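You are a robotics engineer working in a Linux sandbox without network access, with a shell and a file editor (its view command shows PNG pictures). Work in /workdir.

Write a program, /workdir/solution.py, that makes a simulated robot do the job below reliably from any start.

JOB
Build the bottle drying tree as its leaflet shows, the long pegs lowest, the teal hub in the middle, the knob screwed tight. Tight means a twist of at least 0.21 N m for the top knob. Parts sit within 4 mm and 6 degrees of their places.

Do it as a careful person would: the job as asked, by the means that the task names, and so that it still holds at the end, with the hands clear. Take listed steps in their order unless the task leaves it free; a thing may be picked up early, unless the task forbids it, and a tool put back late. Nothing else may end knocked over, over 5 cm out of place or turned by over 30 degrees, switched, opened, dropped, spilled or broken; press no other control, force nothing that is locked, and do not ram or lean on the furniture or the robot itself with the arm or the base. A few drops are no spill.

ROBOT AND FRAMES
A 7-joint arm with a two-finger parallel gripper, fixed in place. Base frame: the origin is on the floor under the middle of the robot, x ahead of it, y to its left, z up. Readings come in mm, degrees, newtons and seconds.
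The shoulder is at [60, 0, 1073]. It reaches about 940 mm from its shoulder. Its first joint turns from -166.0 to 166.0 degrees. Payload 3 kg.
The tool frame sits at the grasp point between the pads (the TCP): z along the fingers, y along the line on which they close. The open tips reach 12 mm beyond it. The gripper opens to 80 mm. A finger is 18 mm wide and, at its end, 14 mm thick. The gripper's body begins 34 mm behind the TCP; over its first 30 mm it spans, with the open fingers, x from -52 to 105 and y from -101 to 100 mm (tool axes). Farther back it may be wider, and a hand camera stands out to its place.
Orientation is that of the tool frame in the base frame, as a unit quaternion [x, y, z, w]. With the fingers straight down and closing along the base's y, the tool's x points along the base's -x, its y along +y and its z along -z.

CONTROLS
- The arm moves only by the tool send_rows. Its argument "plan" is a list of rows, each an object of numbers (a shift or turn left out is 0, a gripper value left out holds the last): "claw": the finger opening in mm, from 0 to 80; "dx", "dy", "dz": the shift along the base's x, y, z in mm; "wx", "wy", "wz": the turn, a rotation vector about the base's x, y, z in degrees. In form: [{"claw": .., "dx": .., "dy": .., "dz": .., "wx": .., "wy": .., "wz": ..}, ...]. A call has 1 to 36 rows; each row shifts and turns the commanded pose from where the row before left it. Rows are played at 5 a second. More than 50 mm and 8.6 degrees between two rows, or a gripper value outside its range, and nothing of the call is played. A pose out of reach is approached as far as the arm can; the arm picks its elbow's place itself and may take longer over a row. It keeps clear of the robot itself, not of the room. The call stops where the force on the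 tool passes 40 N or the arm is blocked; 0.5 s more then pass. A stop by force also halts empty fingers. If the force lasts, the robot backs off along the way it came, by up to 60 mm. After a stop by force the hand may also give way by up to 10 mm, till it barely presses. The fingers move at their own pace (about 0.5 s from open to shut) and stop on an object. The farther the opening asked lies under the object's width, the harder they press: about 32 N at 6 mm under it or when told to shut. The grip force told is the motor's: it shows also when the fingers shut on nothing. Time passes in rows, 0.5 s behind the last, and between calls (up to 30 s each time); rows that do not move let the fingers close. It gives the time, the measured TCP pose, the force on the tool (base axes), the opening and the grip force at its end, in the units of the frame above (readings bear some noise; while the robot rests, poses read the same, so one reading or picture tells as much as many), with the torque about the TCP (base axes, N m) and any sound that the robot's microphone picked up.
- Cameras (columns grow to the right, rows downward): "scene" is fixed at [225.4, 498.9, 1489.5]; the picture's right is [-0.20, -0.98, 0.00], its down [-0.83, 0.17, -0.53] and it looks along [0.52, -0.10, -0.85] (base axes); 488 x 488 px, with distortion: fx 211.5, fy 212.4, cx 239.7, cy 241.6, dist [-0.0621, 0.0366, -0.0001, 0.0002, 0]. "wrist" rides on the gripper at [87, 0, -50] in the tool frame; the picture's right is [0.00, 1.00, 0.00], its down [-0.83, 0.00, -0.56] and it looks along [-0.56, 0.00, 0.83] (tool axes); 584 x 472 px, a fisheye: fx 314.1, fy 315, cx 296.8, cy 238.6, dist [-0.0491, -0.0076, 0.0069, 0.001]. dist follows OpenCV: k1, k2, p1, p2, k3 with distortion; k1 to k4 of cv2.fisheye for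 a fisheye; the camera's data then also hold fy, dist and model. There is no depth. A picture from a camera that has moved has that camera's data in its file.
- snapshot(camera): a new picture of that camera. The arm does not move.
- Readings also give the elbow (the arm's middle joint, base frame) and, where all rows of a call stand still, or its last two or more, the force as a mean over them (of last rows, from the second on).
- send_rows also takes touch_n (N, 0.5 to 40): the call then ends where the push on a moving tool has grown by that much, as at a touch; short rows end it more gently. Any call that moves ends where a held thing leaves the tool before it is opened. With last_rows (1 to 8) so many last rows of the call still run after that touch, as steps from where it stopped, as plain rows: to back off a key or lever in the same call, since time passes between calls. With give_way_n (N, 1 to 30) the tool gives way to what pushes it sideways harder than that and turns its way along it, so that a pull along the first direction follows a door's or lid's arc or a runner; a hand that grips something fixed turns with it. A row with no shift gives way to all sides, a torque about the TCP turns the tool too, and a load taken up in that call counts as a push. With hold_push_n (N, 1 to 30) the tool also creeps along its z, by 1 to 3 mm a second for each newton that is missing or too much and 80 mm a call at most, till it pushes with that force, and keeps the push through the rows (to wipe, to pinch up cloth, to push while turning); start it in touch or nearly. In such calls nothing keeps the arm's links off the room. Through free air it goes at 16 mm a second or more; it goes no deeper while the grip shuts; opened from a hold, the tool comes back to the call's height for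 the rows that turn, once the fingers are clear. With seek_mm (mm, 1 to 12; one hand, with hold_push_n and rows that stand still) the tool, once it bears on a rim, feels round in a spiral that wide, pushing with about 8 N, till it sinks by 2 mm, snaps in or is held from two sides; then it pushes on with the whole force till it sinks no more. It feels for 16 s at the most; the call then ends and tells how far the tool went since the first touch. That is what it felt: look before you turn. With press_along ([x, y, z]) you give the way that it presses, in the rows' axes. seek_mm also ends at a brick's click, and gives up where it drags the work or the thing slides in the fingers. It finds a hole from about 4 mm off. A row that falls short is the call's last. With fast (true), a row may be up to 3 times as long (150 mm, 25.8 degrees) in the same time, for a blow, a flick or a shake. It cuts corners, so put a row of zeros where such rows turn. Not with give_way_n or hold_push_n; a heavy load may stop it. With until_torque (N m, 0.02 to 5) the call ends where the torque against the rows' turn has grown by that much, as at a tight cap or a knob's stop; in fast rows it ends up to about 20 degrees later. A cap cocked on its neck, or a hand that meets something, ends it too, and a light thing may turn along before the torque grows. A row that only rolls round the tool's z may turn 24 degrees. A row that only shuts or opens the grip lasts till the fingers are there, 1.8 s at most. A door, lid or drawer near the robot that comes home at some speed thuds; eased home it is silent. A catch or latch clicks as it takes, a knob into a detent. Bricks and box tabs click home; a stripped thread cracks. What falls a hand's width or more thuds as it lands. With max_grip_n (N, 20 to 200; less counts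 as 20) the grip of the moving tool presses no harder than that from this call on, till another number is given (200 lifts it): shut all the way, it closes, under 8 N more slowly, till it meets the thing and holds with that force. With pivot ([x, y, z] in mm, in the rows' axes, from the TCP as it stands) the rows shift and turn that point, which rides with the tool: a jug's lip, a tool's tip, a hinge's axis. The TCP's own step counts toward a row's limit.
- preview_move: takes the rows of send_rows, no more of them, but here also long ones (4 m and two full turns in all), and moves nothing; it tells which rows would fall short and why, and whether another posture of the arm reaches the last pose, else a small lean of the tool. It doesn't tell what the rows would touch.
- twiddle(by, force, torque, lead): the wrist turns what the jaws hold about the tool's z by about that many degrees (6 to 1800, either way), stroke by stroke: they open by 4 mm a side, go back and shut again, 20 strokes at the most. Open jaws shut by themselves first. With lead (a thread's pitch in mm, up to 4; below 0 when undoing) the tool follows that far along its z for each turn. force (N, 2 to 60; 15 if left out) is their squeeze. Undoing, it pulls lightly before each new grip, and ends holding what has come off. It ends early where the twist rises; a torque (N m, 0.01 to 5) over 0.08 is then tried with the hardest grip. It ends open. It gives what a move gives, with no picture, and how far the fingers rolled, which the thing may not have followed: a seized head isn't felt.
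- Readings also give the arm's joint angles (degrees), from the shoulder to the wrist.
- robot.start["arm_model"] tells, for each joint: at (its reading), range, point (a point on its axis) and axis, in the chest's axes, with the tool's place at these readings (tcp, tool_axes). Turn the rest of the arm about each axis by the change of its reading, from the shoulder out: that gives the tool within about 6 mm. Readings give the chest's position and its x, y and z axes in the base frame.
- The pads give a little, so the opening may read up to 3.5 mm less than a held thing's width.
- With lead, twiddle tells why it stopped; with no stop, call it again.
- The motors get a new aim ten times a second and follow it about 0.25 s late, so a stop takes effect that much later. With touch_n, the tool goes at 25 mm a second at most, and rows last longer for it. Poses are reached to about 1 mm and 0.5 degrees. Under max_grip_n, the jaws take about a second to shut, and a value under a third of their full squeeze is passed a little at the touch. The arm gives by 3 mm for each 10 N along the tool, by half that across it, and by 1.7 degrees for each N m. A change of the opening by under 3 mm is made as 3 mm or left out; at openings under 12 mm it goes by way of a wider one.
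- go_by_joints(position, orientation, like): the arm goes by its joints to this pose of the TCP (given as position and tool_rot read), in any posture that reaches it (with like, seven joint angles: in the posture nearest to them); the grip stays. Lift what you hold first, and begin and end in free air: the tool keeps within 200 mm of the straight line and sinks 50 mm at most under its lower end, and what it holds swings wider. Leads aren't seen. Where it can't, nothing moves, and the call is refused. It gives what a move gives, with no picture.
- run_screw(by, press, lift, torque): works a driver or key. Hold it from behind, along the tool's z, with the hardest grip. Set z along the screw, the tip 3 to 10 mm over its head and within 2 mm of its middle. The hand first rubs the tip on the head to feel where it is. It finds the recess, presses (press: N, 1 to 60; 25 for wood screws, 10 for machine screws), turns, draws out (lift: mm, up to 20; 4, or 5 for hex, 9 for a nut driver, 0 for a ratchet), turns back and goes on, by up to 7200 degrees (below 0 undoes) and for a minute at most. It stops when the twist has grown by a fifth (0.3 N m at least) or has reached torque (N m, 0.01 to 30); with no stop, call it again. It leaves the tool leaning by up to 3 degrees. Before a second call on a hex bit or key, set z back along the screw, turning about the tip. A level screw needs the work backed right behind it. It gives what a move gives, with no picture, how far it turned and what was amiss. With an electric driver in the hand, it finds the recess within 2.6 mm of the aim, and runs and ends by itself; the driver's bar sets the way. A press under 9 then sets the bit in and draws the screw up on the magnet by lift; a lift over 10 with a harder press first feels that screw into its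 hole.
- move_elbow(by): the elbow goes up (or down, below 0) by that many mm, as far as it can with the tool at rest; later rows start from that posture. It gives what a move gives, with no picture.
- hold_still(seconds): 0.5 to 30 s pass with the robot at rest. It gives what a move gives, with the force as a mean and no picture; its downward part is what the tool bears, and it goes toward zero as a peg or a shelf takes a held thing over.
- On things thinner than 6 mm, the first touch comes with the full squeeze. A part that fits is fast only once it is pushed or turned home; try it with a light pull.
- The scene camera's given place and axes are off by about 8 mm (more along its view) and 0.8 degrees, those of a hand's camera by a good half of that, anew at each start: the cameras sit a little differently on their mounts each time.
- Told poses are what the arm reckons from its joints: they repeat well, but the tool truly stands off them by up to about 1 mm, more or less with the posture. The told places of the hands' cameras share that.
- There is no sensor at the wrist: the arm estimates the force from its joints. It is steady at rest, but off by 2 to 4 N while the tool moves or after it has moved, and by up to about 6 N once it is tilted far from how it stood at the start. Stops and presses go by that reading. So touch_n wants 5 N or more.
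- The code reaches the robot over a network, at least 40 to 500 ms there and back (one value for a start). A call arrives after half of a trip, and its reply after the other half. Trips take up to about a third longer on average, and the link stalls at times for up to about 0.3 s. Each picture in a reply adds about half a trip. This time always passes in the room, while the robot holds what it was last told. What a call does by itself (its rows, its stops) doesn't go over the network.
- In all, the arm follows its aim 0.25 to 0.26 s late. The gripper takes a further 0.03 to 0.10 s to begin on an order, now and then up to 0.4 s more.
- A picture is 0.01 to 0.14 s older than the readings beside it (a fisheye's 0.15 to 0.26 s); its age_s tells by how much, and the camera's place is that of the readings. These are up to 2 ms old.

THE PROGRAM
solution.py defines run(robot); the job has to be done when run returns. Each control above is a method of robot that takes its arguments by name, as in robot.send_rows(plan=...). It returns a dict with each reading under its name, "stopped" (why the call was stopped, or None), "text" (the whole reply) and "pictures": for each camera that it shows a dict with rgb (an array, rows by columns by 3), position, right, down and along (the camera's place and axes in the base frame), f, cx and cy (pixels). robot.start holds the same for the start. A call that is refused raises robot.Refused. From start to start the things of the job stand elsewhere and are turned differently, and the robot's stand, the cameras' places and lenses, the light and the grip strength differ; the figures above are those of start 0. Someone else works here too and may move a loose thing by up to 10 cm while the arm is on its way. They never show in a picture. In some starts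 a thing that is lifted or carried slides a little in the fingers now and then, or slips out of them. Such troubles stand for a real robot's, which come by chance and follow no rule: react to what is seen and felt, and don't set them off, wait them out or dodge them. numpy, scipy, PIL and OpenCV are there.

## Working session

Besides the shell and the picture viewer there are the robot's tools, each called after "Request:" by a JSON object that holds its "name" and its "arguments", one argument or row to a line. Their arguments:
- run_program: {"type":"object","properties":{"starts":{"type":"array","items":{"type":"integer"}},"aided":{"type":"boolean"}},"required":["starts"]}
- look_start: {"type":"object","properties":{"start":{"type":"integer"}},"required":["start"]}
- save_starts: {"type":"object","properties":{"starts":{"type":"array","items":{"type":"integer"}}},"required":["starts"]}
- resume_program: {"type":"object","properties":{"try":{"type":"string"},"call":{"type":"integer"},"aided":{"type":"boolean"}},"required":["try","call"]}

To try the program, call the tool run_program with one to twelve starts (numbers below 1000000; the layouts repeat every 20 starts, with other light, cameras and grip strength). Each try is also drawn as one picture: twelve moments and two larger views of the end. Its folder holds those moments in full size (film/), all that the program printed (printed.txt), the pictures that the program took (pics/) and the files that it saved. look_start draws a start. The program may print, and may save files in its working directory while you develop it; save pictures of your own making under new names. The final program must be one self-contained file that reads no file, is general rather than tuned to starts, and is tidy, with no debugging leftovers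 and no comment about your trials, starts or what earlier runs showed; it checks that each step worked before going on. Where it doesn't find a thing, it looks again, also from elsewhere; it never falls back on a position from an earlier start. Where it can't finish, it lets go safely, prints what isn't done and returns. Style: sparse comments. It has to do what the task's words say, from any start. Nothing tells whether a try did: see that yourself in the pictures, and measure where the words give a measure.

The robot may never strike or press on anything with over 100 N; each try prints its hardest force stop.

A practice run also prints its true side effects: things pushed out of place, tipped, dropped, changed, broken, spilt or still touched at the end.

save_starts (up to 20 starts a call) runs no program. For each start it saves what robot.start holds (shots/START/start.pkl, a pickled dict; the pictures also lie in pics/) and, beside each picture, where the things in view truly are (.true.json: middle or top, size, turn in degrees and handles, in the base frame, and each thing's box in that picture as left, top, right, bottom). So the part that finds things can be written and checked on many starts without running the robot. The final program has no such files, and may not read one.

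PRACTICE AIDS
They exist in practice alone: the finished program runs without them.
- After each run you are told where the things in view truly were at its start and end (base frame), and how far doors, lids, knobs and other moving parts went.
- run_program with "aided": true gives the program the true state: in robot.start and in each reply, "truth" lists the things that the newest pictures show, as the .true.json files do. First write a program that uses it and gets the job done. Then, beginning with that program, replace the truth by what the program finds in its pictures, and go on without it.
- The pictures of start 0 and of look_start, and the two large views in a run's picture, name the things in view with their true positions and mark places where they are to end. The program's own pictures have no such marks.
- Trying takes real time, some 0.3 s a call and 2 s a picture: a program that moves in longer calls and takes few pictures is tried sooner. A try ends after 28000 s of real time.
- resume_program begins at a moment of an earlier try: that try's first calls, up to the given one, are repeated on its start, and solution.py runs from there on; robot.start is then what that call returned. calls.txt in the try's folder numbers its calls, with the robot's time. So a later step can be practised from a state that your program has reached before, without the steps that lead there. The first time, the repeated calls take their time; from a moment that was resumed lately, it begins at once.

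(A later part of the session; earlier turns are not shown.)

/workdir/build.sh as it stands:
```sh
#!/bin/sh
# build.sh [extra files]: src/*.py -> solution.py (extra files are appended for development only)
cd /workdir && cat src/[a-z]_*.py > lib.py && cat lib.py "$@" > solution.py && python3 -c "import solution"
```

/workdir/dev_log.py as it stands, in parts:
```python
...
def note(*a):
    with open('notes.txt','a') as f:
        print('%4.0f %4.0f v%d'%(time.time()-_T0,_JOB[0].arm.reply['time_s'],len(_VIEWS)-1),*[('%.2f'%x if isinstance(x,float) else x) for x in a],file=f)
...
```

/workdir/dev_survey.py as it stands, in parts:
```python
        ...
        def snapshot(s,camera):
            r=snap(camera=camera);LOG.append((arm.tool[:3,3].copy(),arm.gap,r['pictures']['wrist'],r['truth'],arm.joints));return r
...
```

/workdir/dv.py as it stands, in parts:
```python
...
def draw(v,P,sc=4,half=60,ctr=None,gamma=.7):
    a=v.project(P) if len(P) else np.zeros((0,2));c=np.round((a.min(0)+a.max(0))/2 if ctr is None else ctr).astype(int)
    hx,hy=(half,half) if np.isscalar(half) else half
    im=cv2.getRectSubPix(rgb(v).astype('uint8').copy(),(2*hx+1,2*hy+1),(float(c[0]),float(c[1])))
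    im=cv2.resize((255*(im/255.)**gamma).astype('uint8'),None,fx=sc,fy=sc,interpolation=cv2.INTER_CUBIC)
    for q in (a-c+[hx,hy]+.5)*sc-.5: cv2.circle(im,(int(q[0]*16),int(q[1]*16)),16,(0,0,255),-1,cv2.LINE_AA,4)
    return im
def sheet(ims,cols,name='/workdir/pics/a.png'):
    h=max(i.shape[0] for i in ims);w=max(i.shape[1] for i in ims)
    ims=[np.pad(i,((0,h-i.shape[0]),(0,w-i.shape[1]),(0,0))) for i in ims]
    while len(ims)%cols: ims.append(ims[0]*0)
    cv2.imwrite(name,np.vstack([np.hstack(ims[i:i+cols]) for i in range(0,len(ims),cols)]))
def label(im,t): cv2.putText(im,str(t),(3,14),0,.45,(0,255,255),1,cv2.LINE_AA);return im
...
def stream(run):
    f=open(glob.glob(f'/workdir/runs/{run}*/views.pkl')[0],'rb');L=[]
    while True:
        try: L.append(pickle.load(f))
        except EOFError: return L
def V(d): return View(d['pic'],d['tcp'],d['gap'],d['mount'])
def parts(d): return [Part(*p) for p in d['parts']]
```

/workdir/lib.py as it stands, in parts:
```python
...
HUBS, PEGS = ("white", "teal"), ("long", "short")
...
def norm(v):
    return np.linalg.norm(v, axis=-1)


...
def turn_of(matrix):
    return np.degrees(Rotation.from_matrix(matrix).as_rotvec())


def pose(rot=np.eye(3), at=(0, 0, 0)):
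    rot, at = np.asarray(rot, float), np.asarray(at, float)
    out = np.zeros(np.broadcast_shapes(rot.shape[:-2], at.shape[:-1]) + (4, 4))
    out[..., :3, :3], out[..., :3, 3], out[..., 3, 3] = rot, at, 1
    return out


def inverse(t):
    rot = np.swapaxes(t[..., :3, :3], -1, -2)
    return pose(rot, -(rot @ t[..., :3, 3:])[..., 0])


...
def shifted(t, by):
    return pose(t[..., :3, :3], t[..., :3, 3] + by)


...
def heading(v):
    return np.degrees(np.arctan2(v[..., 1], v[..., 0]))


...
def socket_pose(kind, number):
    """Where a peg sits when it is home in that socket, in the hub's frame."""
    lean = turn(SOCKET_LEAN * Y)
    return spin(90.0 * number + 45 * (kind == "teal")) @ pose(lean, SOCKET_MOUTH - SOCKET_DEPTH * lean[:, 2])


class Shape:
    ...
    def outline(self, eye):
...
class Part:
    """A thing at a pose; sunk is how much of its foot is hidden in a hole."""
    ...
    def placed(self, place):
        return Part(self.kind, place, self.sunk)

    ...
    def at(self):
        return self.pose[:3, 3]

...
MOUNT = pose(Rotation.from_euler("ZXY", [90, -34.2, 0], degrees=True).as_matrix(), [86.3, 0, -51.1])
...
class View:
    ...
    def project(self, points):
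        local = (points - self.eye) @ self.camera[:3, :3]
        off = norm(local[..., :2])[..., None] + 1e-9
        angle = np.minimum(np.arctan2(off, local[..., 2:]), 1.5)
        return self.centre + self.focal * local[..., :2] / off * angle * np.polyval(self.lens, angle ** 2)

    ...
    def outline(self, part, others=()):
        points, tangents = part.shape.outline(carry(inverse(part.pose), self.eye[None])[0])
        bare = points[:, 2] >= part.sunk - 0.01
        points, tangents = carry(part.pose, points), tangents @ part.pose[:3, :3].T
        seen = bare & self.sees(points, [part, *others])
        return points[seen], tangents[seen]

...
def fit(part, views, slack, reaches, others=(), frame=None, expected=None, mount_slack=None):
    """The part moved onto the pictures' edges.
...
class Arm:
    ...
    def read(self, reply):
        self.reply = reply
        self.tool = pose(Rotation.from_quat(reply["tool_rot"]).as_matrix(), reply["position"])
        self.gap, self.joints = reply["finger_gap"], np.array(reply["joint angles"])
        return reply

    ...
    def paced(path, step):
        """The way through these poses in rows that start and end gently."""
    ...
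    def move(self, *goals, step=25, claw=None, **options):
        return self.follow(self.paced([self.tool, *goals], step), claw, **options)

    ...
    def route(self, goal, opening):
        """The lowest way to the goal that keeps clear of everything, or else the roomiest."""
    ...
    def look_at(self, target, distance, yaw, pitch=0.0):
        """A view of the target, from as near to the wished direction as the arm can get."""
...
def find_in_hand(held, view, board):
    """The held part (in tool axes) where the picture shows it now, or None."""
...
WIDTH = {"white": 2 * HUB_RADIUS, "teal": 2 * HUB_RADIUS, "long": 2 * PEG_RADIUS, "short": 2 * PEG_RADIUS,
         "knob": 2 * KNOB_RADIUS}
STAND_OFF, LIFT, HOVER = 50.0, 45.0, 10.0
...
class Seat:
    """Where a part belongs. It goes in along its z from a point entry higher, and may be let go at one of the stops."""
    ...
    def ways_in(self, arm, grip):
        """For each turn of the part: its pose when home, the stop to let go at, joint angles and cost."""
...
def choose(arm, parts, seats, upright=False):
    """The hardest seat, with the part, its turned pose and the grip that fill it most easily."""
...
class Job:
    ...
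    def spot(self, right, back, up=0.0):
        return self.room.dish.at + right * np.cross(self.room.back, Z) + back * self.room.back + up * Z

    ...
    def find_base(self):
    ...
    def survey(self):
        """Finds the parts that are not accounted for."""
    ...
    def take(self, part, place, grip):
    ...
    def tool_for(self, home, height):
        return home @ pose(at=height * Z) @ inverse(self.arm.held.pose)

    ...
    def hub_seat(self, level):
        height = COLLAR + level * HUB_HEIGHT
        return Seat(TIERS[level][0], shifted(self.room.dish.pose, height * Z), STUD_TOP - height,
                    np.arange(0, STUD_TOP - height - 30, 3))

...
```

```bash
cd /workdir && cat > nt.sh <<'E'
#!/bin/sh
# nt.sh RUN_start : short notes
sed -e 's/stopped in row \([0-9]*\): the force on the tool changed by as much as was asked; the commanded pose now lies on the row.s line, as far along as the tool got/TOUCH\1/' -e 's/  */ /g' /workdir/runs/$1/notes.txt | cut -c1-${2:-230}
E
chmod +x nt.sh; for s in 41 42 43 44 45 46 47 48 49 50 51 52; do echo == $s; ./nt.sh 015_start$s | grep -E "TROUBLE|heard|lost|NONE|!" | grep -v TOUCH; done
```

```text
== 41
 53 32 v9 lost 0
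 908 502 v69 TROUBLE no way to take a knob to its place
 908 502 v69 TROUBLE no way to take a knob to its place
== 42
 63 38 v9 lost 0
 951 578 v69 TROUBLE no way to take a knob to its place
 951 578 v69 TROUBLE no way to take a knob to its place
== 43
 54 30 v9 lost 0
1373 706 v76 ! the twist at the wrist rose to the torque asked for [] [-0.3 0.8 0.7] [457.7 397.6 954.4] 48.00
== 44
 53 32 v9 lost 0
 523 272 v39 ! stopped in row 11: the held thing left the tool; the commanded pose is now the measured one ['heard: thud'] [-0.5 0.1 -0.9] [575.2 347. 977.8] 0.00
 524 272 v40 TROUBLE the short peg slipped out of the fingers
 538 285 v44 lost 0
 657 362 v53 TROUBLE the short peg is no longer where it was
 701 407 v65 lost 1
 973 558 v85 TROUBLE no way to take a short peg to its place
 974 558 v85 TROUBLE no way to take a short peg to its place
1321 741 v91 ! the twist at the wrist rose to the torque asked for [] [-0.2 1. 0.8] [492.1 435.1 954. ] 48.30
== 45
 61 39 v9 lost 0
1277 738 v75 ! the twist at the wrist rose to the torque asked for [] [0.6 0.3 0.6] [349.5 506. 958.9] 47.10
== 46
 59 37 v9 lost 0
 935 546 v69 TROUBLE no way to take a knob to its place
 935 546 v69 TROUBLE no way to take a knob to its place
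== 47
 65 38 v9 lost 0
1052 636 v73 ! the grip shut on nothing [] [-1.9 -1.8 2.1] [351.2 441.3 980.9] 0.00
1054 639 v74 ! the jaws are shut, and hold nothing [] [-1.9 -1.8 2. ] [351.2 441.4 980.9] 0.00
1057 642 v75 ! the jaws are shut, and hold nothing [] [-1.9 -1.7 2. ] [351.2 441.3 980.9] 0.00
1060 645 v76 ! the jaws are shut, and hold nothing [] [-1.9 -1.8 2. ] [351.2 441.3 980.9] 0.00
== 48
 57 34 v9 lost 0
 114 67 v12 ! None ['heard: thud'] [0.4 0. 2.6] [526.5 470.4 923.6] 66.00
 377 196 v29 TROUBLE no way to take a teal hub to its place
 378 196 v29 TROUBLE no way to take a teal hub to its place
== 49
 58 36 v9 lost 0
1293 745 v75 ! the twist at the wrist rose to the torque asked for [] [ 0.7 -0.3 -0.6] [420.8 434.7 954.7] 46.50
== 50
 65 37 v9 lost 0
 128 73 v12 ! None ['heard: thud'] [ 0. -0.4 0.8] [563. 434.2 924.4] 66.00
 937 527 v69 TROUBLE no way to take a knob to its place
 937 527 v69 TROUBLE no way to take a knob to its place
== 51
 57 33 v9 lost 0
 395 208 v30 TROUBLE the teal hub is no longer where it was
 413 223 v34 lost 0
 414 223 v34 TROUBLE no way to take a teal hub to its place
== 52
 60 36 v9 lost 0
 420 214 v30 TROUBLE the teal hub is no longer where it was
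 443 230 v34 lost 0
 990 579 v74 TROUBLE no way to take a knob to its place
 990 579 v74 TROUBLE no way to take a knob to its place
```

```bash
cd /workdir && cat > t14.py <<'E'
from dv import *
ims=[]
for s in (43,44,45):
    L=stream(f'015_start{s}')
    d=L[20];v=V(d);P=parts(d);hub=[p for p in P if p.kind=='white' and norm((p.at-P[0].at)[:2])<9][0]
    h=Part(*d['held']);h=h.placed(v.tool@h.pose)
    print(s,v.tool[:3,3],v.tool[:3,2],v.tool[:3,0],hub.at-P[0].at,heading(hub.pose[:3,0])%90,heading(P[0].pose[:3,0])%90)
    c=v.project(hub.at+40*Z)*.5+.5*v.project(h.at)
    ims.append(draw(v,np.vstack([v.outline(hub,[h])[0],v.outline(h)[0]]),3,(80,80),c))
    v=V(L[21]);ims.append(draw(v,v.outline(hub)[0],3,(80,80),c))
sheet(ims[::2]+ims[1::2],3)
E
python3 t14.py
```

```text
43 [526.1 469.  898.4] [ 0.27 -0.2  -0.94] [0.91 0.38 0.18] [ 0.67  0.23 21.54] 45.01337598694457 44.55222984639729
44 [561.8 504.7 898.7] [ 0.27 -0.2  -0.94] [0.91 0.38 0.18] [ 0.39 -0.01 21.68] 45.24328938675038 45.54830233874921
45 [418.8 575.5 899.9] [ 0.26 -0.21 -0.94] [0.91 0.37 0.17] [ 0.15 -0.26 22.22] 45.12523649568868 45.13051970079516
```

View /workdir/pics/a.png

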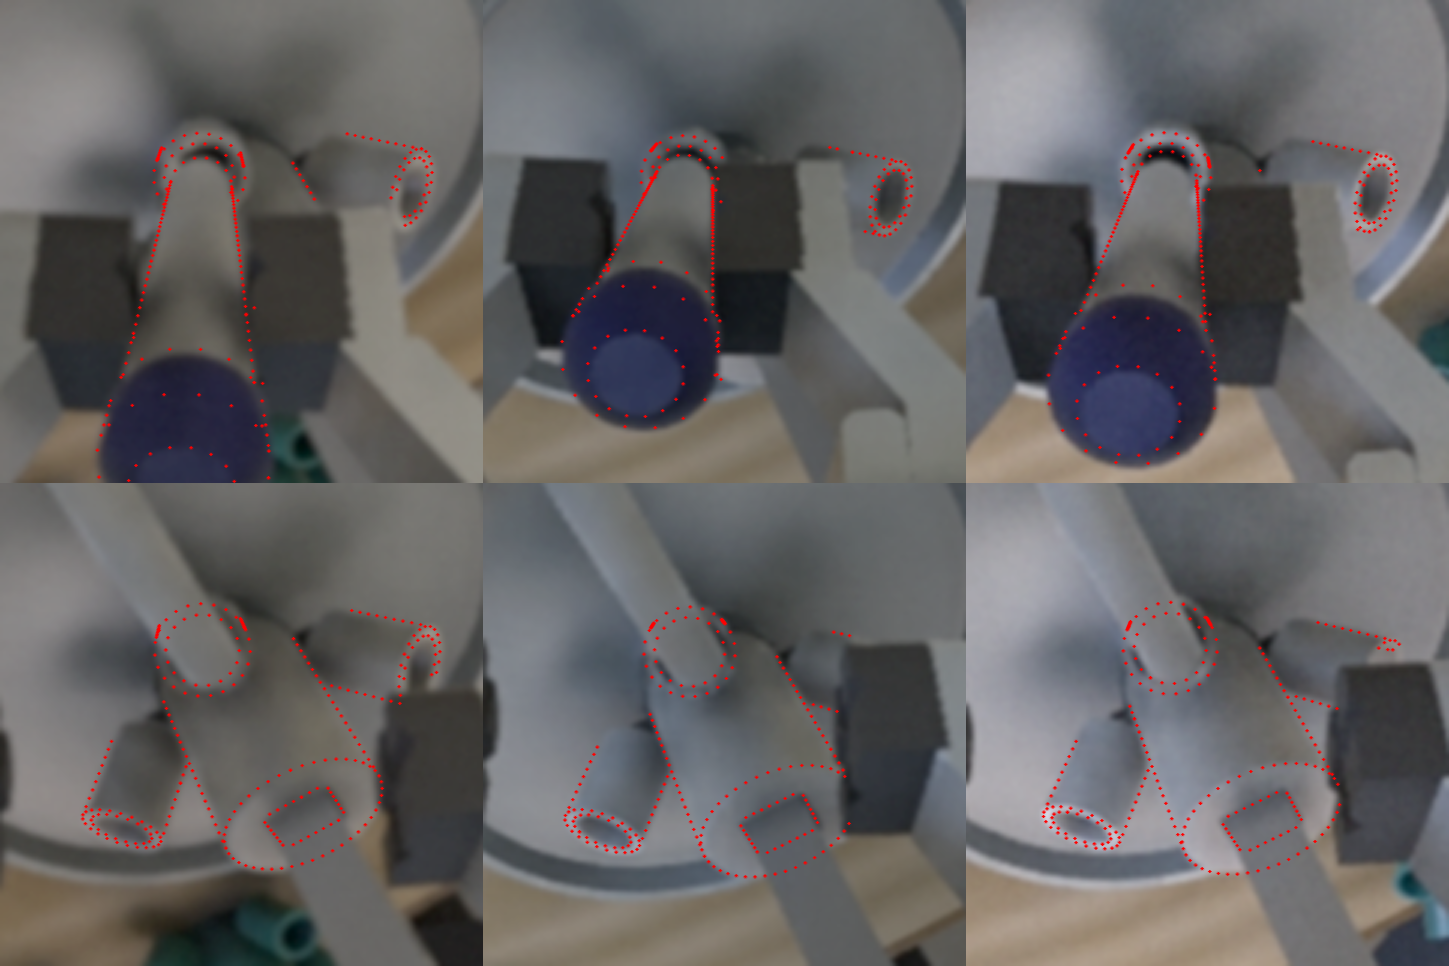

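```bash
cd /workdir && for s in 41 42 43 44 45 46 47 48 49 50 51 52; do echo -n "$s: "; ./nt.sh 015_start$s | grep -E "v(17|20) (plan|hub seen|peg in)" | cut -d' ' -f5- | tr '\n' '|'; echo; done; cat > t14.py <<'E'
from dv import *
ims=[]
for s in (43,44,45):
    L=stream(f'015_start{s}')
    d=L[20];v=V(d);P=parts(d);hub=[p for p in P if p.kind=='white' and norm((p.at-P[0].at)[:2])<9][0]
    h=find_in_hand(Part(*d['held']),v,d['board']);h=h.placed(v.tool@h.pose)
    seen=fit(hub,[v],[1.5,1.5,1.5,.5,.5,4],(6,4,3,2,2),[P[0],h])
    so=lambda H:min([H.pose@socket_pose('white',n)@pose(at=24*Z) for n in range(4)],key=lambda t:norm(t[:3,3]-h.at))
    print(s,d['pic'].get('age_s'),'tip in mouth frame',(inverse(so(hub))@h.pose)[:3,3],(inverse(so(seen))@h.pose)[:3,3], 'tool moved',v.tool[:3,3]-d['tcp'],d['mount'][:3,3]-MOUNT[:3,3])
    c=v.project(h.at)
    ims.append(draw(v,np.vstack([v.outline(seen,[h])[0],v.outline(h)[0]]),10,(24,24),c))
    ims.append(draw(v,np.zeros((0,3)),10,(24,24),c))
sheet(ims[::2]+ims[1::2],3)
E
python3 t14.py
```

```text
41: plan 0 1 13.26 -42.00|hub seen [-0.4 -0.2 -0.4] [ -0.2 0.8 179.6] 0.70|peg in TOUCH18 0.49 [-4.1, 2.1, 0.8]|
42: plan 0 1 15.23 -32.00|hub seen [-0.9 0.9 -0.8] [ -0.3 -0.2 -180. ] 0.60|peg in TOUCH17 2.25 [-0.1, -2.6, 2.2]|
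43: plan 0 3 16.58 -42.00|hub seen [-1.6 -1.1 0.9] [-0.6 -0.2 92.3] 0.53|peg in TOUCH7 25.06 [-0.7, -0.4, 0.5]|
44: plan 0 3 16.06 -42.00|hub seen [-1.3 -2. 0.2] [ 0.1 0.9 -176.9] 0.72|peg in TOUCH7 25.51 [0.0, 0.6, -1.0]|
45: plan 0 3 16.19 -42.00|hub seen [-1.5 -2. -0.6] [ -0.1 0.1 -176.7] 0.64|peg in TOUCH6 26.24 [0.7, 1.7, 2.6]|
46: plan 0 1 13.01 -32.00|hub seen [-0.5 -1. 0.2] [ -0.1 0.3 180. ] 0.64|peg in TOUCH19 -1.13 [-1.2, 2.1, 0.8]|
47: plan 0 3 17.22 -42.00|hub seen [-1.2 -2.5 -0.9] [ -0.1 0.8 -178.3] 0.54|peg in TOUCH6 25.98 [-1.4, -1.3, 2.5]|
48: plan 0 2 14.75 -42.00|hub seen [ 0.1 -0.7 0.1] [ 0.2 -0.1 -0.1] 0.70|peg in TOUCH18 -0.61 [0.1, 0.5, 1.2]|
49: plan 0 3 16.14 -42.00|hub seen [-1. -1.6 0.9] [-0.3 -0. 93.9] 0.52|peg in TOUCH7 24.37 [-0.8, 1.5, 0.0]|
50: plan 0 1 14.95 -32.00|hub seen [-0.2 0.7 -0.6] [-0.1 -0.2 92.6] 0.68|peg in TOUCH17 1.42 [-1.2, -1.4, 1.1]|
51: plan 0 0 15.53 -32.00|hub seen [-0.4 -0.7 -0.8] [ 0. 0.1 89.4] 0.62|peg in TOUCH18 0.44 [-2.3, -1.0, -0.6]|
52: plan 0 1 14.24 -42.00|hub seen [-0. -0.5 -0.6] [ 0.1 -0.2 89.5] 0.76|peg in TOUCH18 0.06 [-2.9, -3.6, 2.1]|
43 0.253 tip in mouth frame [-0.07 -0.2   9.95] [ 2.11 -2.24 10.21] tool moved [0. 0. 0.] [1.82 2.35 5.22]
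44 0.194 tip in mouth frame [-0.21 -0.1   9.94] [ 2.03 -2.32 11.02] tool moved [0. 0. 0.] [ 0.74  6.58 -9.21]
45 0.178 tip in mouth frame [ 0.7  -1.25 10.05] [ 2.49 -3.59 11.79] tool moved [0. 0. 0.] [-1.8   3.5  -3.35]
```

View /workdir/pics/a.png

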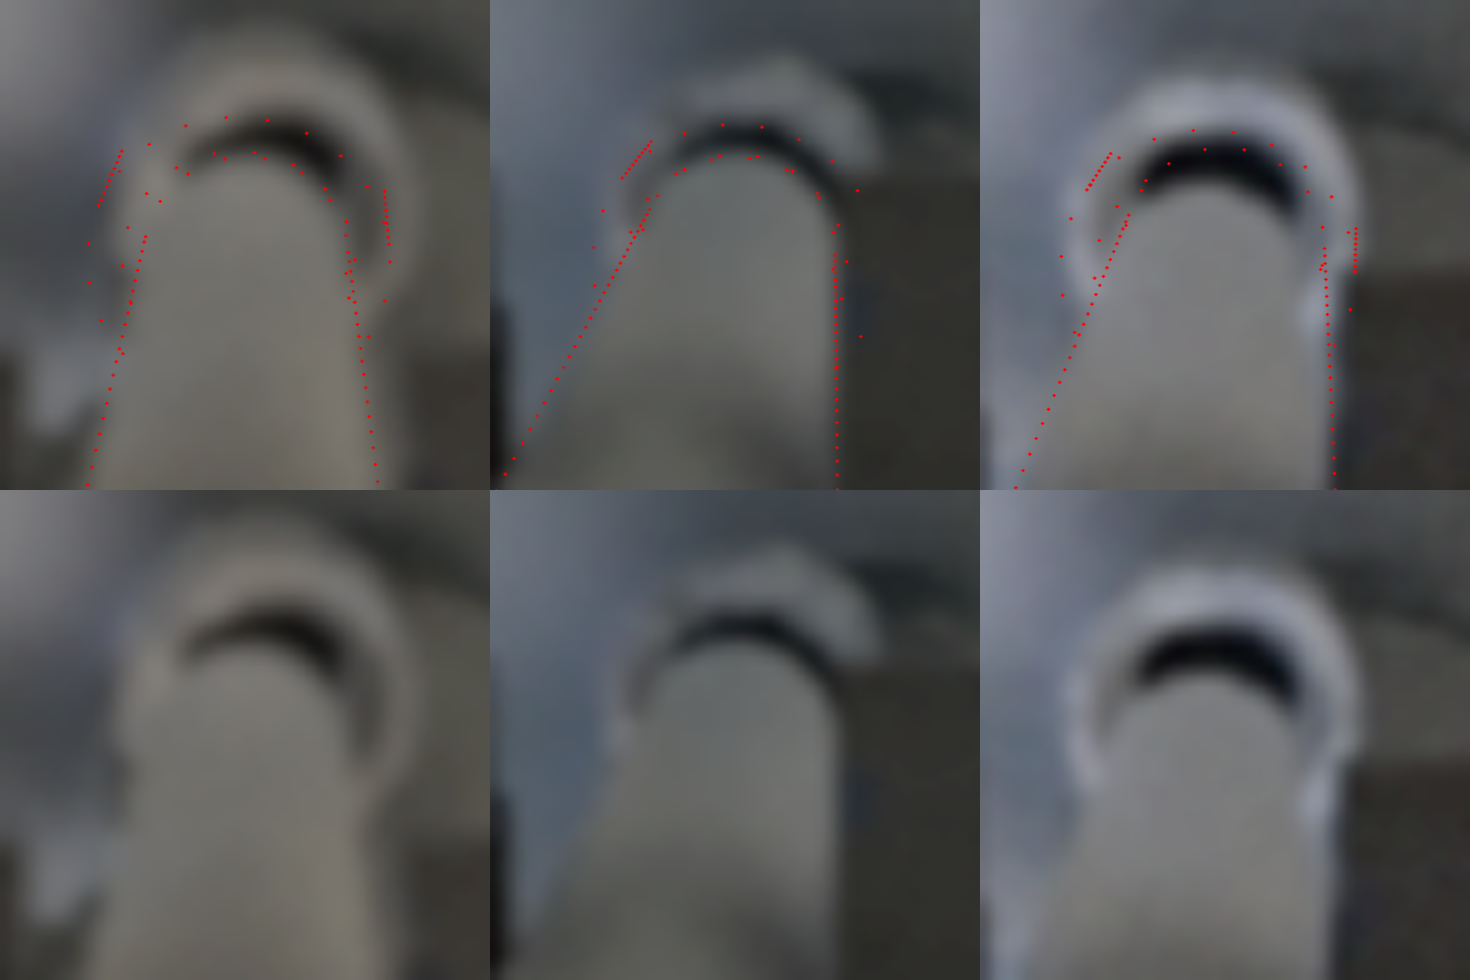

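```bash
cd /workdir && for s in 43 44 45 47 49; do echo == $s; ./nt.sh 015_start$s | grep -E "knob|twiddle" | grep -v TROUBLE; done; echo; ./nt.sh 015_start44 | sed -n '/v37/,/v45/p'; python3 - <<'E'
import re,glob,numpy as np
for f in sorted(glob.glob('/workdir/runs/015*/notes.txt')):
    for l in open(f):
        if ' hand ' in l and '[' in l:
            a=[np.array(x.split(),float) for x in re.findall(r'\[([^\]]*)\]',l)]
            if max(abs(a[0]).max(),abs(a[1]).max())>2.2: print(f[-12:-10],l.strip())
E
```

```text
== 43
 933 499 v71 hand knob [-0.6 -0.3 -0. ] [-0.6 -0.3 -0. ] 0.50 30.90
 943 505 v72 hand knob [-0.2 0. 0.3] [-0.2 0. 0.3] 0.46 30.90
 952 509 v72 knob on TOUCH16 7.02 [0.1, 1.0, 1.3]
1077 571 v73 twiddle 950.00 4.62
1205 633 v74 twiddle 900.00 1.71
1344 694 v75 twiddle 479.00 -0.29
1373 706 v76 twiddle 11.00 -0.59
== 44
 992 574 v87 hand knob [-0.3 0.3 0.2] [-0.3 0.3 0.2] 0.56 31.40
1001 579 v88 hand knob [0. 0.3 0.2] [0.1 0.4 0.2] 0.46 31.40
1007 583 v88 knob on TOUCH12 7.36 [-0.2, -1.6, 1.8]
1127 644 v89 twiddle 960.00 3.86
1241 705 v90 twiddle 900.00 0.86
1321 741 v91 twiddle 315.00 -0.85
== 45
 949 558 v71 hand knob [ 0.3 0.2 -0. ] [ 0.3 0.2 -0. ] 0.42 30.00
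 957 563 v72 hand knob [ 0.1 0. -0. ] [ 0.1 0. -0. ] 0.45 30.00
 963 567 v72 knob on TOUCH12 11.92 [0.6, 0.6, 2.0]
1081 631 v73 twiddle 1030.00 8.31
1191 693 v74 twiddle 890.00 4.51
1277 738 v75 twiddle 364.00 3.23
== 47
1017 604 v71 hand knob [-0.2 -0.3 -0.1] [-0.1 -0.3 -0.1] 0.45 30.70
1025 610 v72 hand knob [17.2 0.2 24.7] [11.6 0.1 25.4] 0.56 30.70
1029 613 v72 knob on None 2.13 [-0.2, -1.9, 0.2]
1052 636 v73 twiddle 140.00 -0.92
1054 639 v74 twiddle 0.00 -0.92
1057 642 v75 twiddle 0.00 -0.92
1060 645 v76 twiddle 0.00 -0.92
== 49
 949 570 v71 hand knob [-0.4 0.2 -0. ] [-0.3 0.2 -0. ] 0.45 30.50
 957 575 v72 hand knob [-0.1 0.2 0. ] [-0. 0.2 0. ] 0.42 30.50
 962 579 v72 knob on TOUCH12 7.24 [-1.4, -1.6, 0.9]
1094 644 v73 twiddle 1040.00 3.03
1218 709 v74 twiddle 900.00 0.14
1293 745 v75 twiddle 234.00 -0.56

 487 249 v37 peg seen [-0. -0.7 1. ] 1.84 0.76
 498 250 v37 plan 1 1 11.96 -10.00
 518 269 v39 hand short [ 0.2 0.3 -0.2] [ 0.1 0.7 -0.2] 0.74 11.80
 523 272 v39 ! stopped in row 11: the held thing left the tool; the commanded pose is now the measured one ['heard: thud'] [-0.5 0.1 -0.9] [575.2 347. 977.8] 0.00
 524 272 v40 TROUBLE the short peg slipped out of the fingers
 538 285 v44 lost 0
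 547 285 v44 plan 1 2 12.00 -10.00
 563 300 v46 hand short [ 0.1 -0.1 -0.1] [-0.1 0.1 -0.1] 0.67 12.20
 569 305 v47 hand short [ 0.1 -0.1 -0. ] [ 0.1 -0. -0. ] 0.69 12.20
 569 305 v47 hub seen [-0.2 -0.1 -0.5] [ -0.4 -0.3 179. ] 0.66
 582 311 v47 peg in None 0.42 [3.8, 0.7, 8.4]
 587 313 v48 peg seen [-0.8 0.2 -0.2] 0.90 0.77
 594 315 v48 plan 1 3 11.58 -10.00
 612 333 v50 hand short [ 0.4 -0. -0.6] [ 0.2 0.4 -0.6] 0.69 11.80
 624 343 v51 hand short [-0.1 -0.1 0.2] [-0.3 -0.1 0.2] 0.72 11.80
 624 343 v51 hub seen [-0.8 -1.1 -0.6] [ 0. -0. 179.3] 0.67
 639 349 v51 ! TOUCH19 [] [1.3 1.2 0.3] [491.6 496.5 898.7] 11.80
 639 349 v51 peg in TOUCH19 1.10 [1.3, 1.2, 0.3]
 643 350 v52 peg seen [-0.6 1.1 0.7] 2.19 0.82
 650 352 v52 plan 1 1 10.66 -20.00
 657 362 v53 TROUBLE the short peg is no longer where it was
 701 407 v65 lost 1
 704 407 v65 plan 1 1 10.22 -10.00
 718 420 v67 hand short [ 0.3 0.2 -0.3] [ 0.1 0.6 -0.3] 0.73 12.20
 725 424 v68 hand short [-0.1 0.1 0.1] [-0.3 0.1 0.1] 0.70 12.20
 725 424 v68 hub seen [ 0.1 -0. -0.2] [ 0.3 -0.4 179.8] 0.72
 740 430 v68 ! TOUCH18 [] [-1.9 2.5 3. ] [492.3 374.4 897.8] 12.20
 740 430 v68 peg in TOUCH18 0.83 [-1.9, 2.5, 3.0]
 744 431 v69 peg seen [-0.2 0.8 1.7] 1.06 0.72
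 764 447 v71 hand white [ 0.1 0.1 -0.1] [-0. 0.2 -0.2] 0.78 35.80
 771 452 v72 hand white [ 0. -0.1 0. ] [0. 0. 0.] 0.73 35.80
 783 458 v72 hub on None -28.18 [1.2, 2.1, -1.3]
 794 461 v72 hub down None 0.62 0.00 [-0.3, -4.6, 2.0]
 800 464 v73 hub seen [-0.3 -0.7 -0.5] [-0.2 0.1 -0.1] 0.89
 813 464 v73 plan 2 2 12.59 -32.00
 832 481 v75 hand short [ 0.2 -0.2 0. ] [-0.1 -0.1 -0.1] 0.74 11.80
 838 486 v76 hand short [-0. -0. 0.1] [-0.1 0. 0.1] 0.69 11.80
 838 486 v76 hub seen [-0. 0.2 0.4] [-0.2 -0.1 89.7] 0.72
 854 492 v76 ! TOUCH18 [] [ 0.4 -0.1 -1.1] [449. 391.8 949.2] 11.80
 854 492 v76 peg in TOUCH18 -0.61 [0.4, -0.1, -1.1]
 859 493 v77 peg seen [-0.5 0. 6. ] 2.00 0.44
 865 495 v77 plan 2 0 14.32 -32.00
 882 510 v79 hand short [ 0.3 0.1 -0.1] [ 0.1 -0. -0.2] 0.75 11.80
 891 516 v80 hand short [ 0.1 -0. 0.2] [0.4 0. 0.3] 0.65 11.80
 891 516 v80 hub seen [ 0.6 0.4 -0.1] [ 0.1 0.2 90.2] 0.77
 908 522 v80 peg in None -0.32 [5.4, 6.3, 5.3]
 913 524 v81 peg seen [ 0. 0.3 -0.1] 1.35 0.77
 919 526 v81 plan 2 1 8.87 -10.00
 937 542 v83 hand short [ 0.8 -0.1 0.2] [0.3 0.1 0.1] 0.77 11.80
 947 549 v84 hand short [ 0.2 -0.2 -0. ] [ 0. 0. -0.] 0.63 11.80
 947 549 v84 hub seen [-0.1 -0.2 0.1] [-0.2 -0. 90.3] 0.75
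 963 555 v84 peg in None -0.37 [-1.7, 2.7, 3.7]
 969 557 v85 peg seen [-0.1 -1.4 0.9] 2.09 0.69
 973 558 v85 TROUBLE no way to take a short peg to its place
 974 558 v85 TROUBLE no way to take a short peg to its place
 992 574 v87 hand knob [-0.3 0.3 0.2] [-0.3 0.3 0.2] 0.56 31.40
1001 579 v88 hand knob [0. 0.3 0.2] [0.1 0.4 0.2] 0.46 31.40
1007 583 v88 ! TOUCH12 [] [-0.2 -1.6 1.8] [490.9 435. 962.2] 31.40
1007 583 v88 knob on TOUCH12 7.36 [-0.2, -1.6, 1.8]
1127 644 v89 twiddle 960.00 3.86
1241 705 v90 twiddle 900.00 0.86
1321 741 v91 ! the twist at the wrist rose to the torque asked for [] [-0.2 1. 0.8] [492.1 435.1 954. ] 48.30
1321 741 v91 twiddle 315.00 -0.85
42 243  136 v19   hand long [-1.5  0.6  4.9] [-1.2  0.4  5.1] 0.72 12.00
47 1025  610 v72   hand knob [17.2  0.2 24.7] [11.6  0.1 25.4] 0.56 30.70
```

```bash
cd /workdir && cat > t15.py <<'E'
from dv import *
for s in range(41,53):
    L=stream(f'015_start{s}');P=parts(L[-1]);dish=P[0]
    hubs=[p for p in P if p.kind in HUBS and norm((p.at-dish.at)[:2])<9];out=[]
    for lv,hub in enumerate(hubs):
        row=[];last=None
        for i,d in enumerate(L):
            for t in d['truth'] or []:
                if t['name']=='peg hub' and norm(np.array(t['centre'])-hub.at-26*Z)<5:
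                    y=int((t['yaw']+45+45)%90-45)
                    if y!=last: row.append(f'{i}:{y}')
                    last=y
        out.append(' '.join(row))
    print(s,'post est %.1f'%((heading(dish.pose[:3,0]))%90-45),' | '.join(out), len(L))
E
python3 t15.py
```

```text
41 post est 0.5 13:0 25:-2 29:0 | 33:0 41:1 45:3 49:0 | 53:0 69:3 70
42 post est 0.5 13:0 21:-2 25:-1 | 33:0 49:-1 | 53:0 57:2 61:1 65:0 69:1 70
43 post est -0.4 13:0 17:-2 21:0 29:-1 76:-4 | 33:0 37:1 41:-1 49:0 76:-3 | 53:-1 57:-2 69:-1 71:2 76:-1 80
44 post est 0.5 13:0 25:1 29:-1 | 33:0 69:1 | 73:0 81:1 85:0 95
45 post est 0.1 13:0 25:1 | 33:0 37:1 41:2 45:1 49:0 | 53:0 61:-1 65:-3 69:-1 79
46 post est -0.3 13:0 | 33:0 41:-2 45:-1 49:-3 | 53:0 70
47 post est 0.1 13:0 17:-1 21:0 | 33:0 41:1 45:-1 49:1 | 53:0 69:2 80
48 post est -0.5 13:0 17:-1 21:0 30
49 post est 0.4 13:0 17:-1 21:0 25:1 29:0 | 33:1 41:2 45:1 49:3 65:2 76:3 | 53:0 69:-1 76:0 79
50 post est -0.3 13:1 17:2 25:3 29:1 | 33:0 49:2 | 53:-1 61:0 65:-2 70
51 post est 0.7 13:1 17:0 35
52 post est 0.5 13:0 25:1 29:0 | 38:0 46:1 50:2 54:-1 | 58:0 62:1 66:-1 74:2 75
```

```bash
cd /workdir && cat > t16.py <<'E'
from dv import *
for s in range(41,53):
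    L=stream(f'015_start{s}');seen={}
    for i,d in enumerate(L[:34]):
        for t in d['truth'] or []:
            if t['name'] in('peg hub','top knob','drip dish') and t['foot_top_z'][0]<765:
                seen.setdefault((t['name'][:5],*np.round(np.array(t['centre'][:2])/3).astype(int)*3),[]).append(i)
    print(s,' '.join(f'{k[0]}({k[1]},{k[2]}):{v[0]}-{v[-1]}' for k,v in seen.items()))
L=stream('015_start45');ims=[]
for i in (70,71,72,73):
    d=L[i];v=V(d)
    p=[q for q in parts(d) if q.kind=='knob'][0] if i==70 else Part(*d['held']).placed(v.tool@d['held'][1])
    ims.append(label(draw(v,v.outline(p)[0],3,(60,70),v.project(p.at+11*Z)),i));print(p.at,v.tool[:3,3])
L=stream('015_start47')
for i in (70,71,72,73):
    d=L[i];v=V(d)
    p=[q for q in parts(d) if q.kind=='knob'][0] if i==70 else Part(*d['held']).placed(v.tool@d['held'][1])
    ims.append(label(draw(v,v.outline(p)[0],3,(60,70),v.project(p.at+11*Z)),i))
sheet(ims,4)
E
python3 t16.py
```

```text
41 peg h(312,714):0-33 peg h(447,348):0-30 peg h(207,597):0-10 top k(543,516):0-33
42 peg h(312,642):0-33 peg h(321,360):0-30 peg h(210,528):0-10 top k(528,441):0-33
43 peg h(345,537):0-10 peg h(306,333):0-30 peg h(243,420):0-33 top k(576,294):0-33
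44 peg h(381,573):0-10 peg h(576,84):0-30 peg h(279,456):0-33 top k(648,363):0-33
45 peg h(240,645):0-33 peg h(279,345):0-30 peg h(138,528):0-10 top k(471,399):0-33
46 peg h(345,750):0-33 peg h(483,291):0-30 peg h(243,633):0-10 top k(606,546):0-33
47 peg h(261,585):0-33 peg h(288,231):0-30 peg h(138,456):0-10 top k(471,330):0-33
48 peg h(444,624):0-10 peg h(618,342):0-29 peg h(315,492):0-29 top k(675,396):0-29
49 peg h(312,573):0-33 peg h(459,237):0-30 peg h(207,456):0-10 top k(540,330):0-33
50 peg h(453,573):0-10 peg h(462,270):0-30 peg h(351,456):0-33 top k(714,345):0-33
51 peg h(489,609):0-33 peg h(684,303):0-29 peg h(354,444):0-10 top k(741,399):0-33 peg h(684,363):30-33
52 peg h(381,642):0-33 peg h(444,273):0-29 peg h(252,474):0-10 top k(633,438):0-33 peg h(504,294):30-33
[469.52 399.56 762.34] [469.9 400.  826. ]
[470.43 398.65 807.03] [470.4 398.5 822.8]
[348.82 505.24 961.37] [349.  505.4 977.1]
[349.31 505.26 951.89] [349.5 505.5 967.6]
```

View /workdir/pics/a.png

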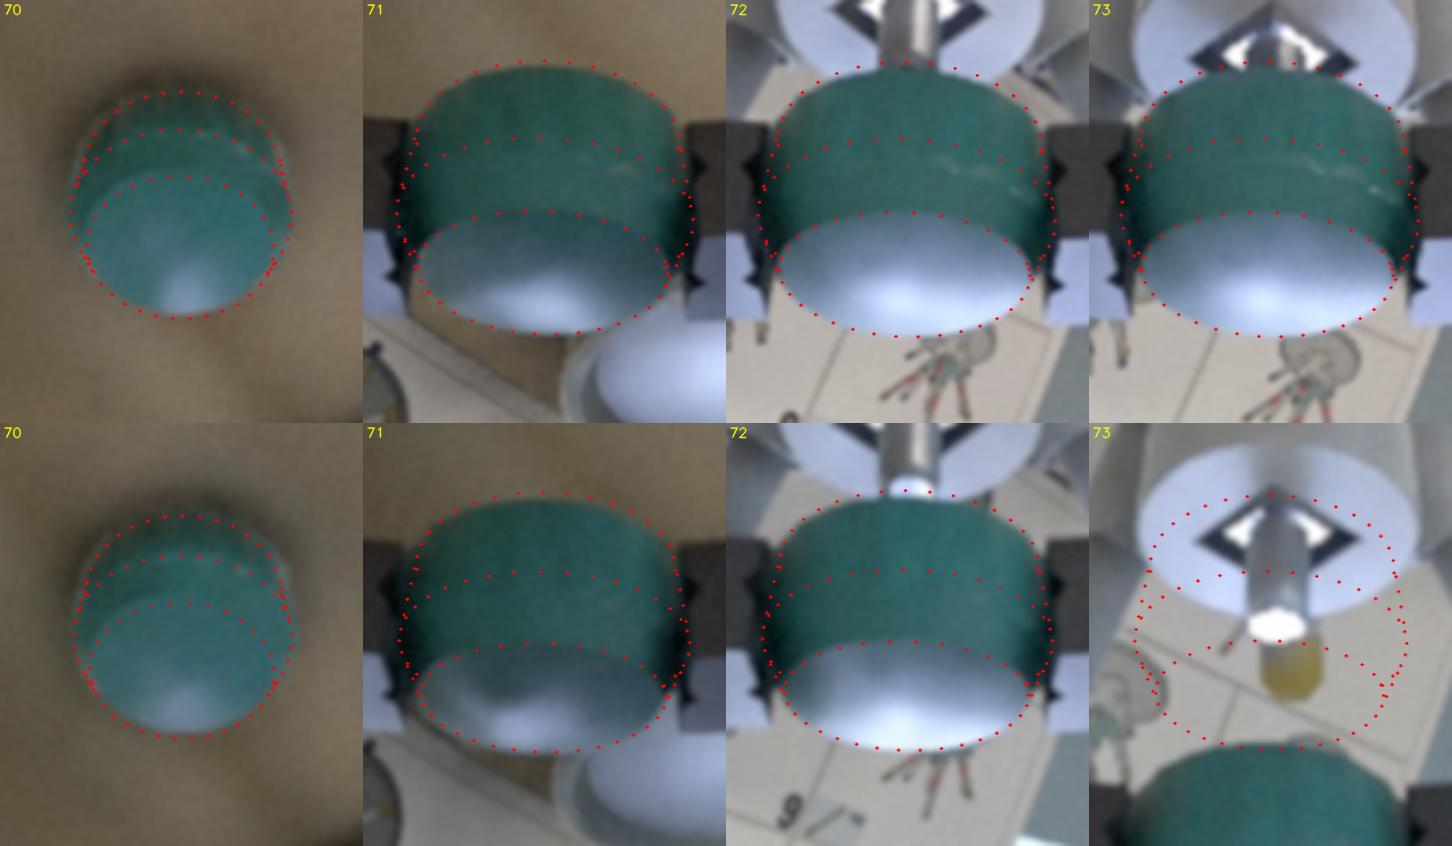

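```bash
cd /workdir
cat > dev_drop.py <<'E'

def run(robot):
    job=Job(robot);job.find_base();job.survey();arm=job.arm;room=job.room
    rng=np.random.default_rng(int(abs(room.dish.at[0]*1000))%100000)
    for kind in ('long','long','short','short','short','knob','teal','white','white'):
        try:
            if kind in PEGS: seat=Seat(kind,job.hub_seat(int(kind=='short')).pose@socket_pose('white',int(rng.integers(4))),24)
            elif kind=='knob': seat=Seat('knob',shifted(room.dish.pose,178*Z),12)
            else: seat=job.hub_seat(2)
            job.take(*choose(arm,[p for p in job.loose if p.kind==kind],[seat])[2:])
            homes,stops,q,cost=seat.ways_in(arm,inverse(arm.held.pose))
            best=np.argmin(cost+0.03*abs(q-arm.joints).sum(1))
            path=arm.paced(list(arm.route(job.tool_for(homes[best],seat.entry+HOVER),arm.gap)),32)
            n=int(rng.uniform(.1,.8)*len(path));path=path[:n+3]
            before=np.concatenate([arm.tool[None],path[:-1]])
            moves=np.c_[path[:,:3,3]-before[:,:3,3],turn_of(path[:,:3,:3]@np.swapaxes(before[:,:3,:3],1,2))]
            rows=[dict(zip(("dx","dy","dz","wx","wy","wz"),m.tolist())) for m in moves]
            rows[n]['claw']=WIDTH[kind]+12.
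            for i in range(0,len(rows),36): arm.read(robot.send_rows(plan=rows[i:i+36]))
            arm.held=None;note('dropped',kind,arm.tool[:3,3]);arm.move(shifted(arm.tool,40*Z),claw=70)
        except Trouble as t: note('TROUBLE',str(t));arm.held=None
    T={}
    for right in (-270,-100,100,270):
        arm.look_at(job.spot(right,-70),350,heading(room.back),-10)
        for t in robot.snapshot(camera='wrist').get('truth',[]): T[tuple(np.round(np.array(t['centre'])/6))]=t
    note('close')
    for t in T.values():
        c=np.array(t['centre'])
        if t['name']!='drip dish' and c[2]>730 and (t['tilt']>5 or 'long' not in t['name'] and 'short' not in t['name']):
            note('thing',t['name'],c,t['tilt'],t['yaw'])
            try:
                for yaw,pitch in ((0,-25),(-60,0),(60,0)): arm.look_at(c+rng.normal(0,8,3),200,heading(room.back)+yaw,pitch)
            except Trouble as e: note('TROUBLE',str(e))
E
./build.sh dev_log.py dev_drop.py
```

```text
(no output)
```

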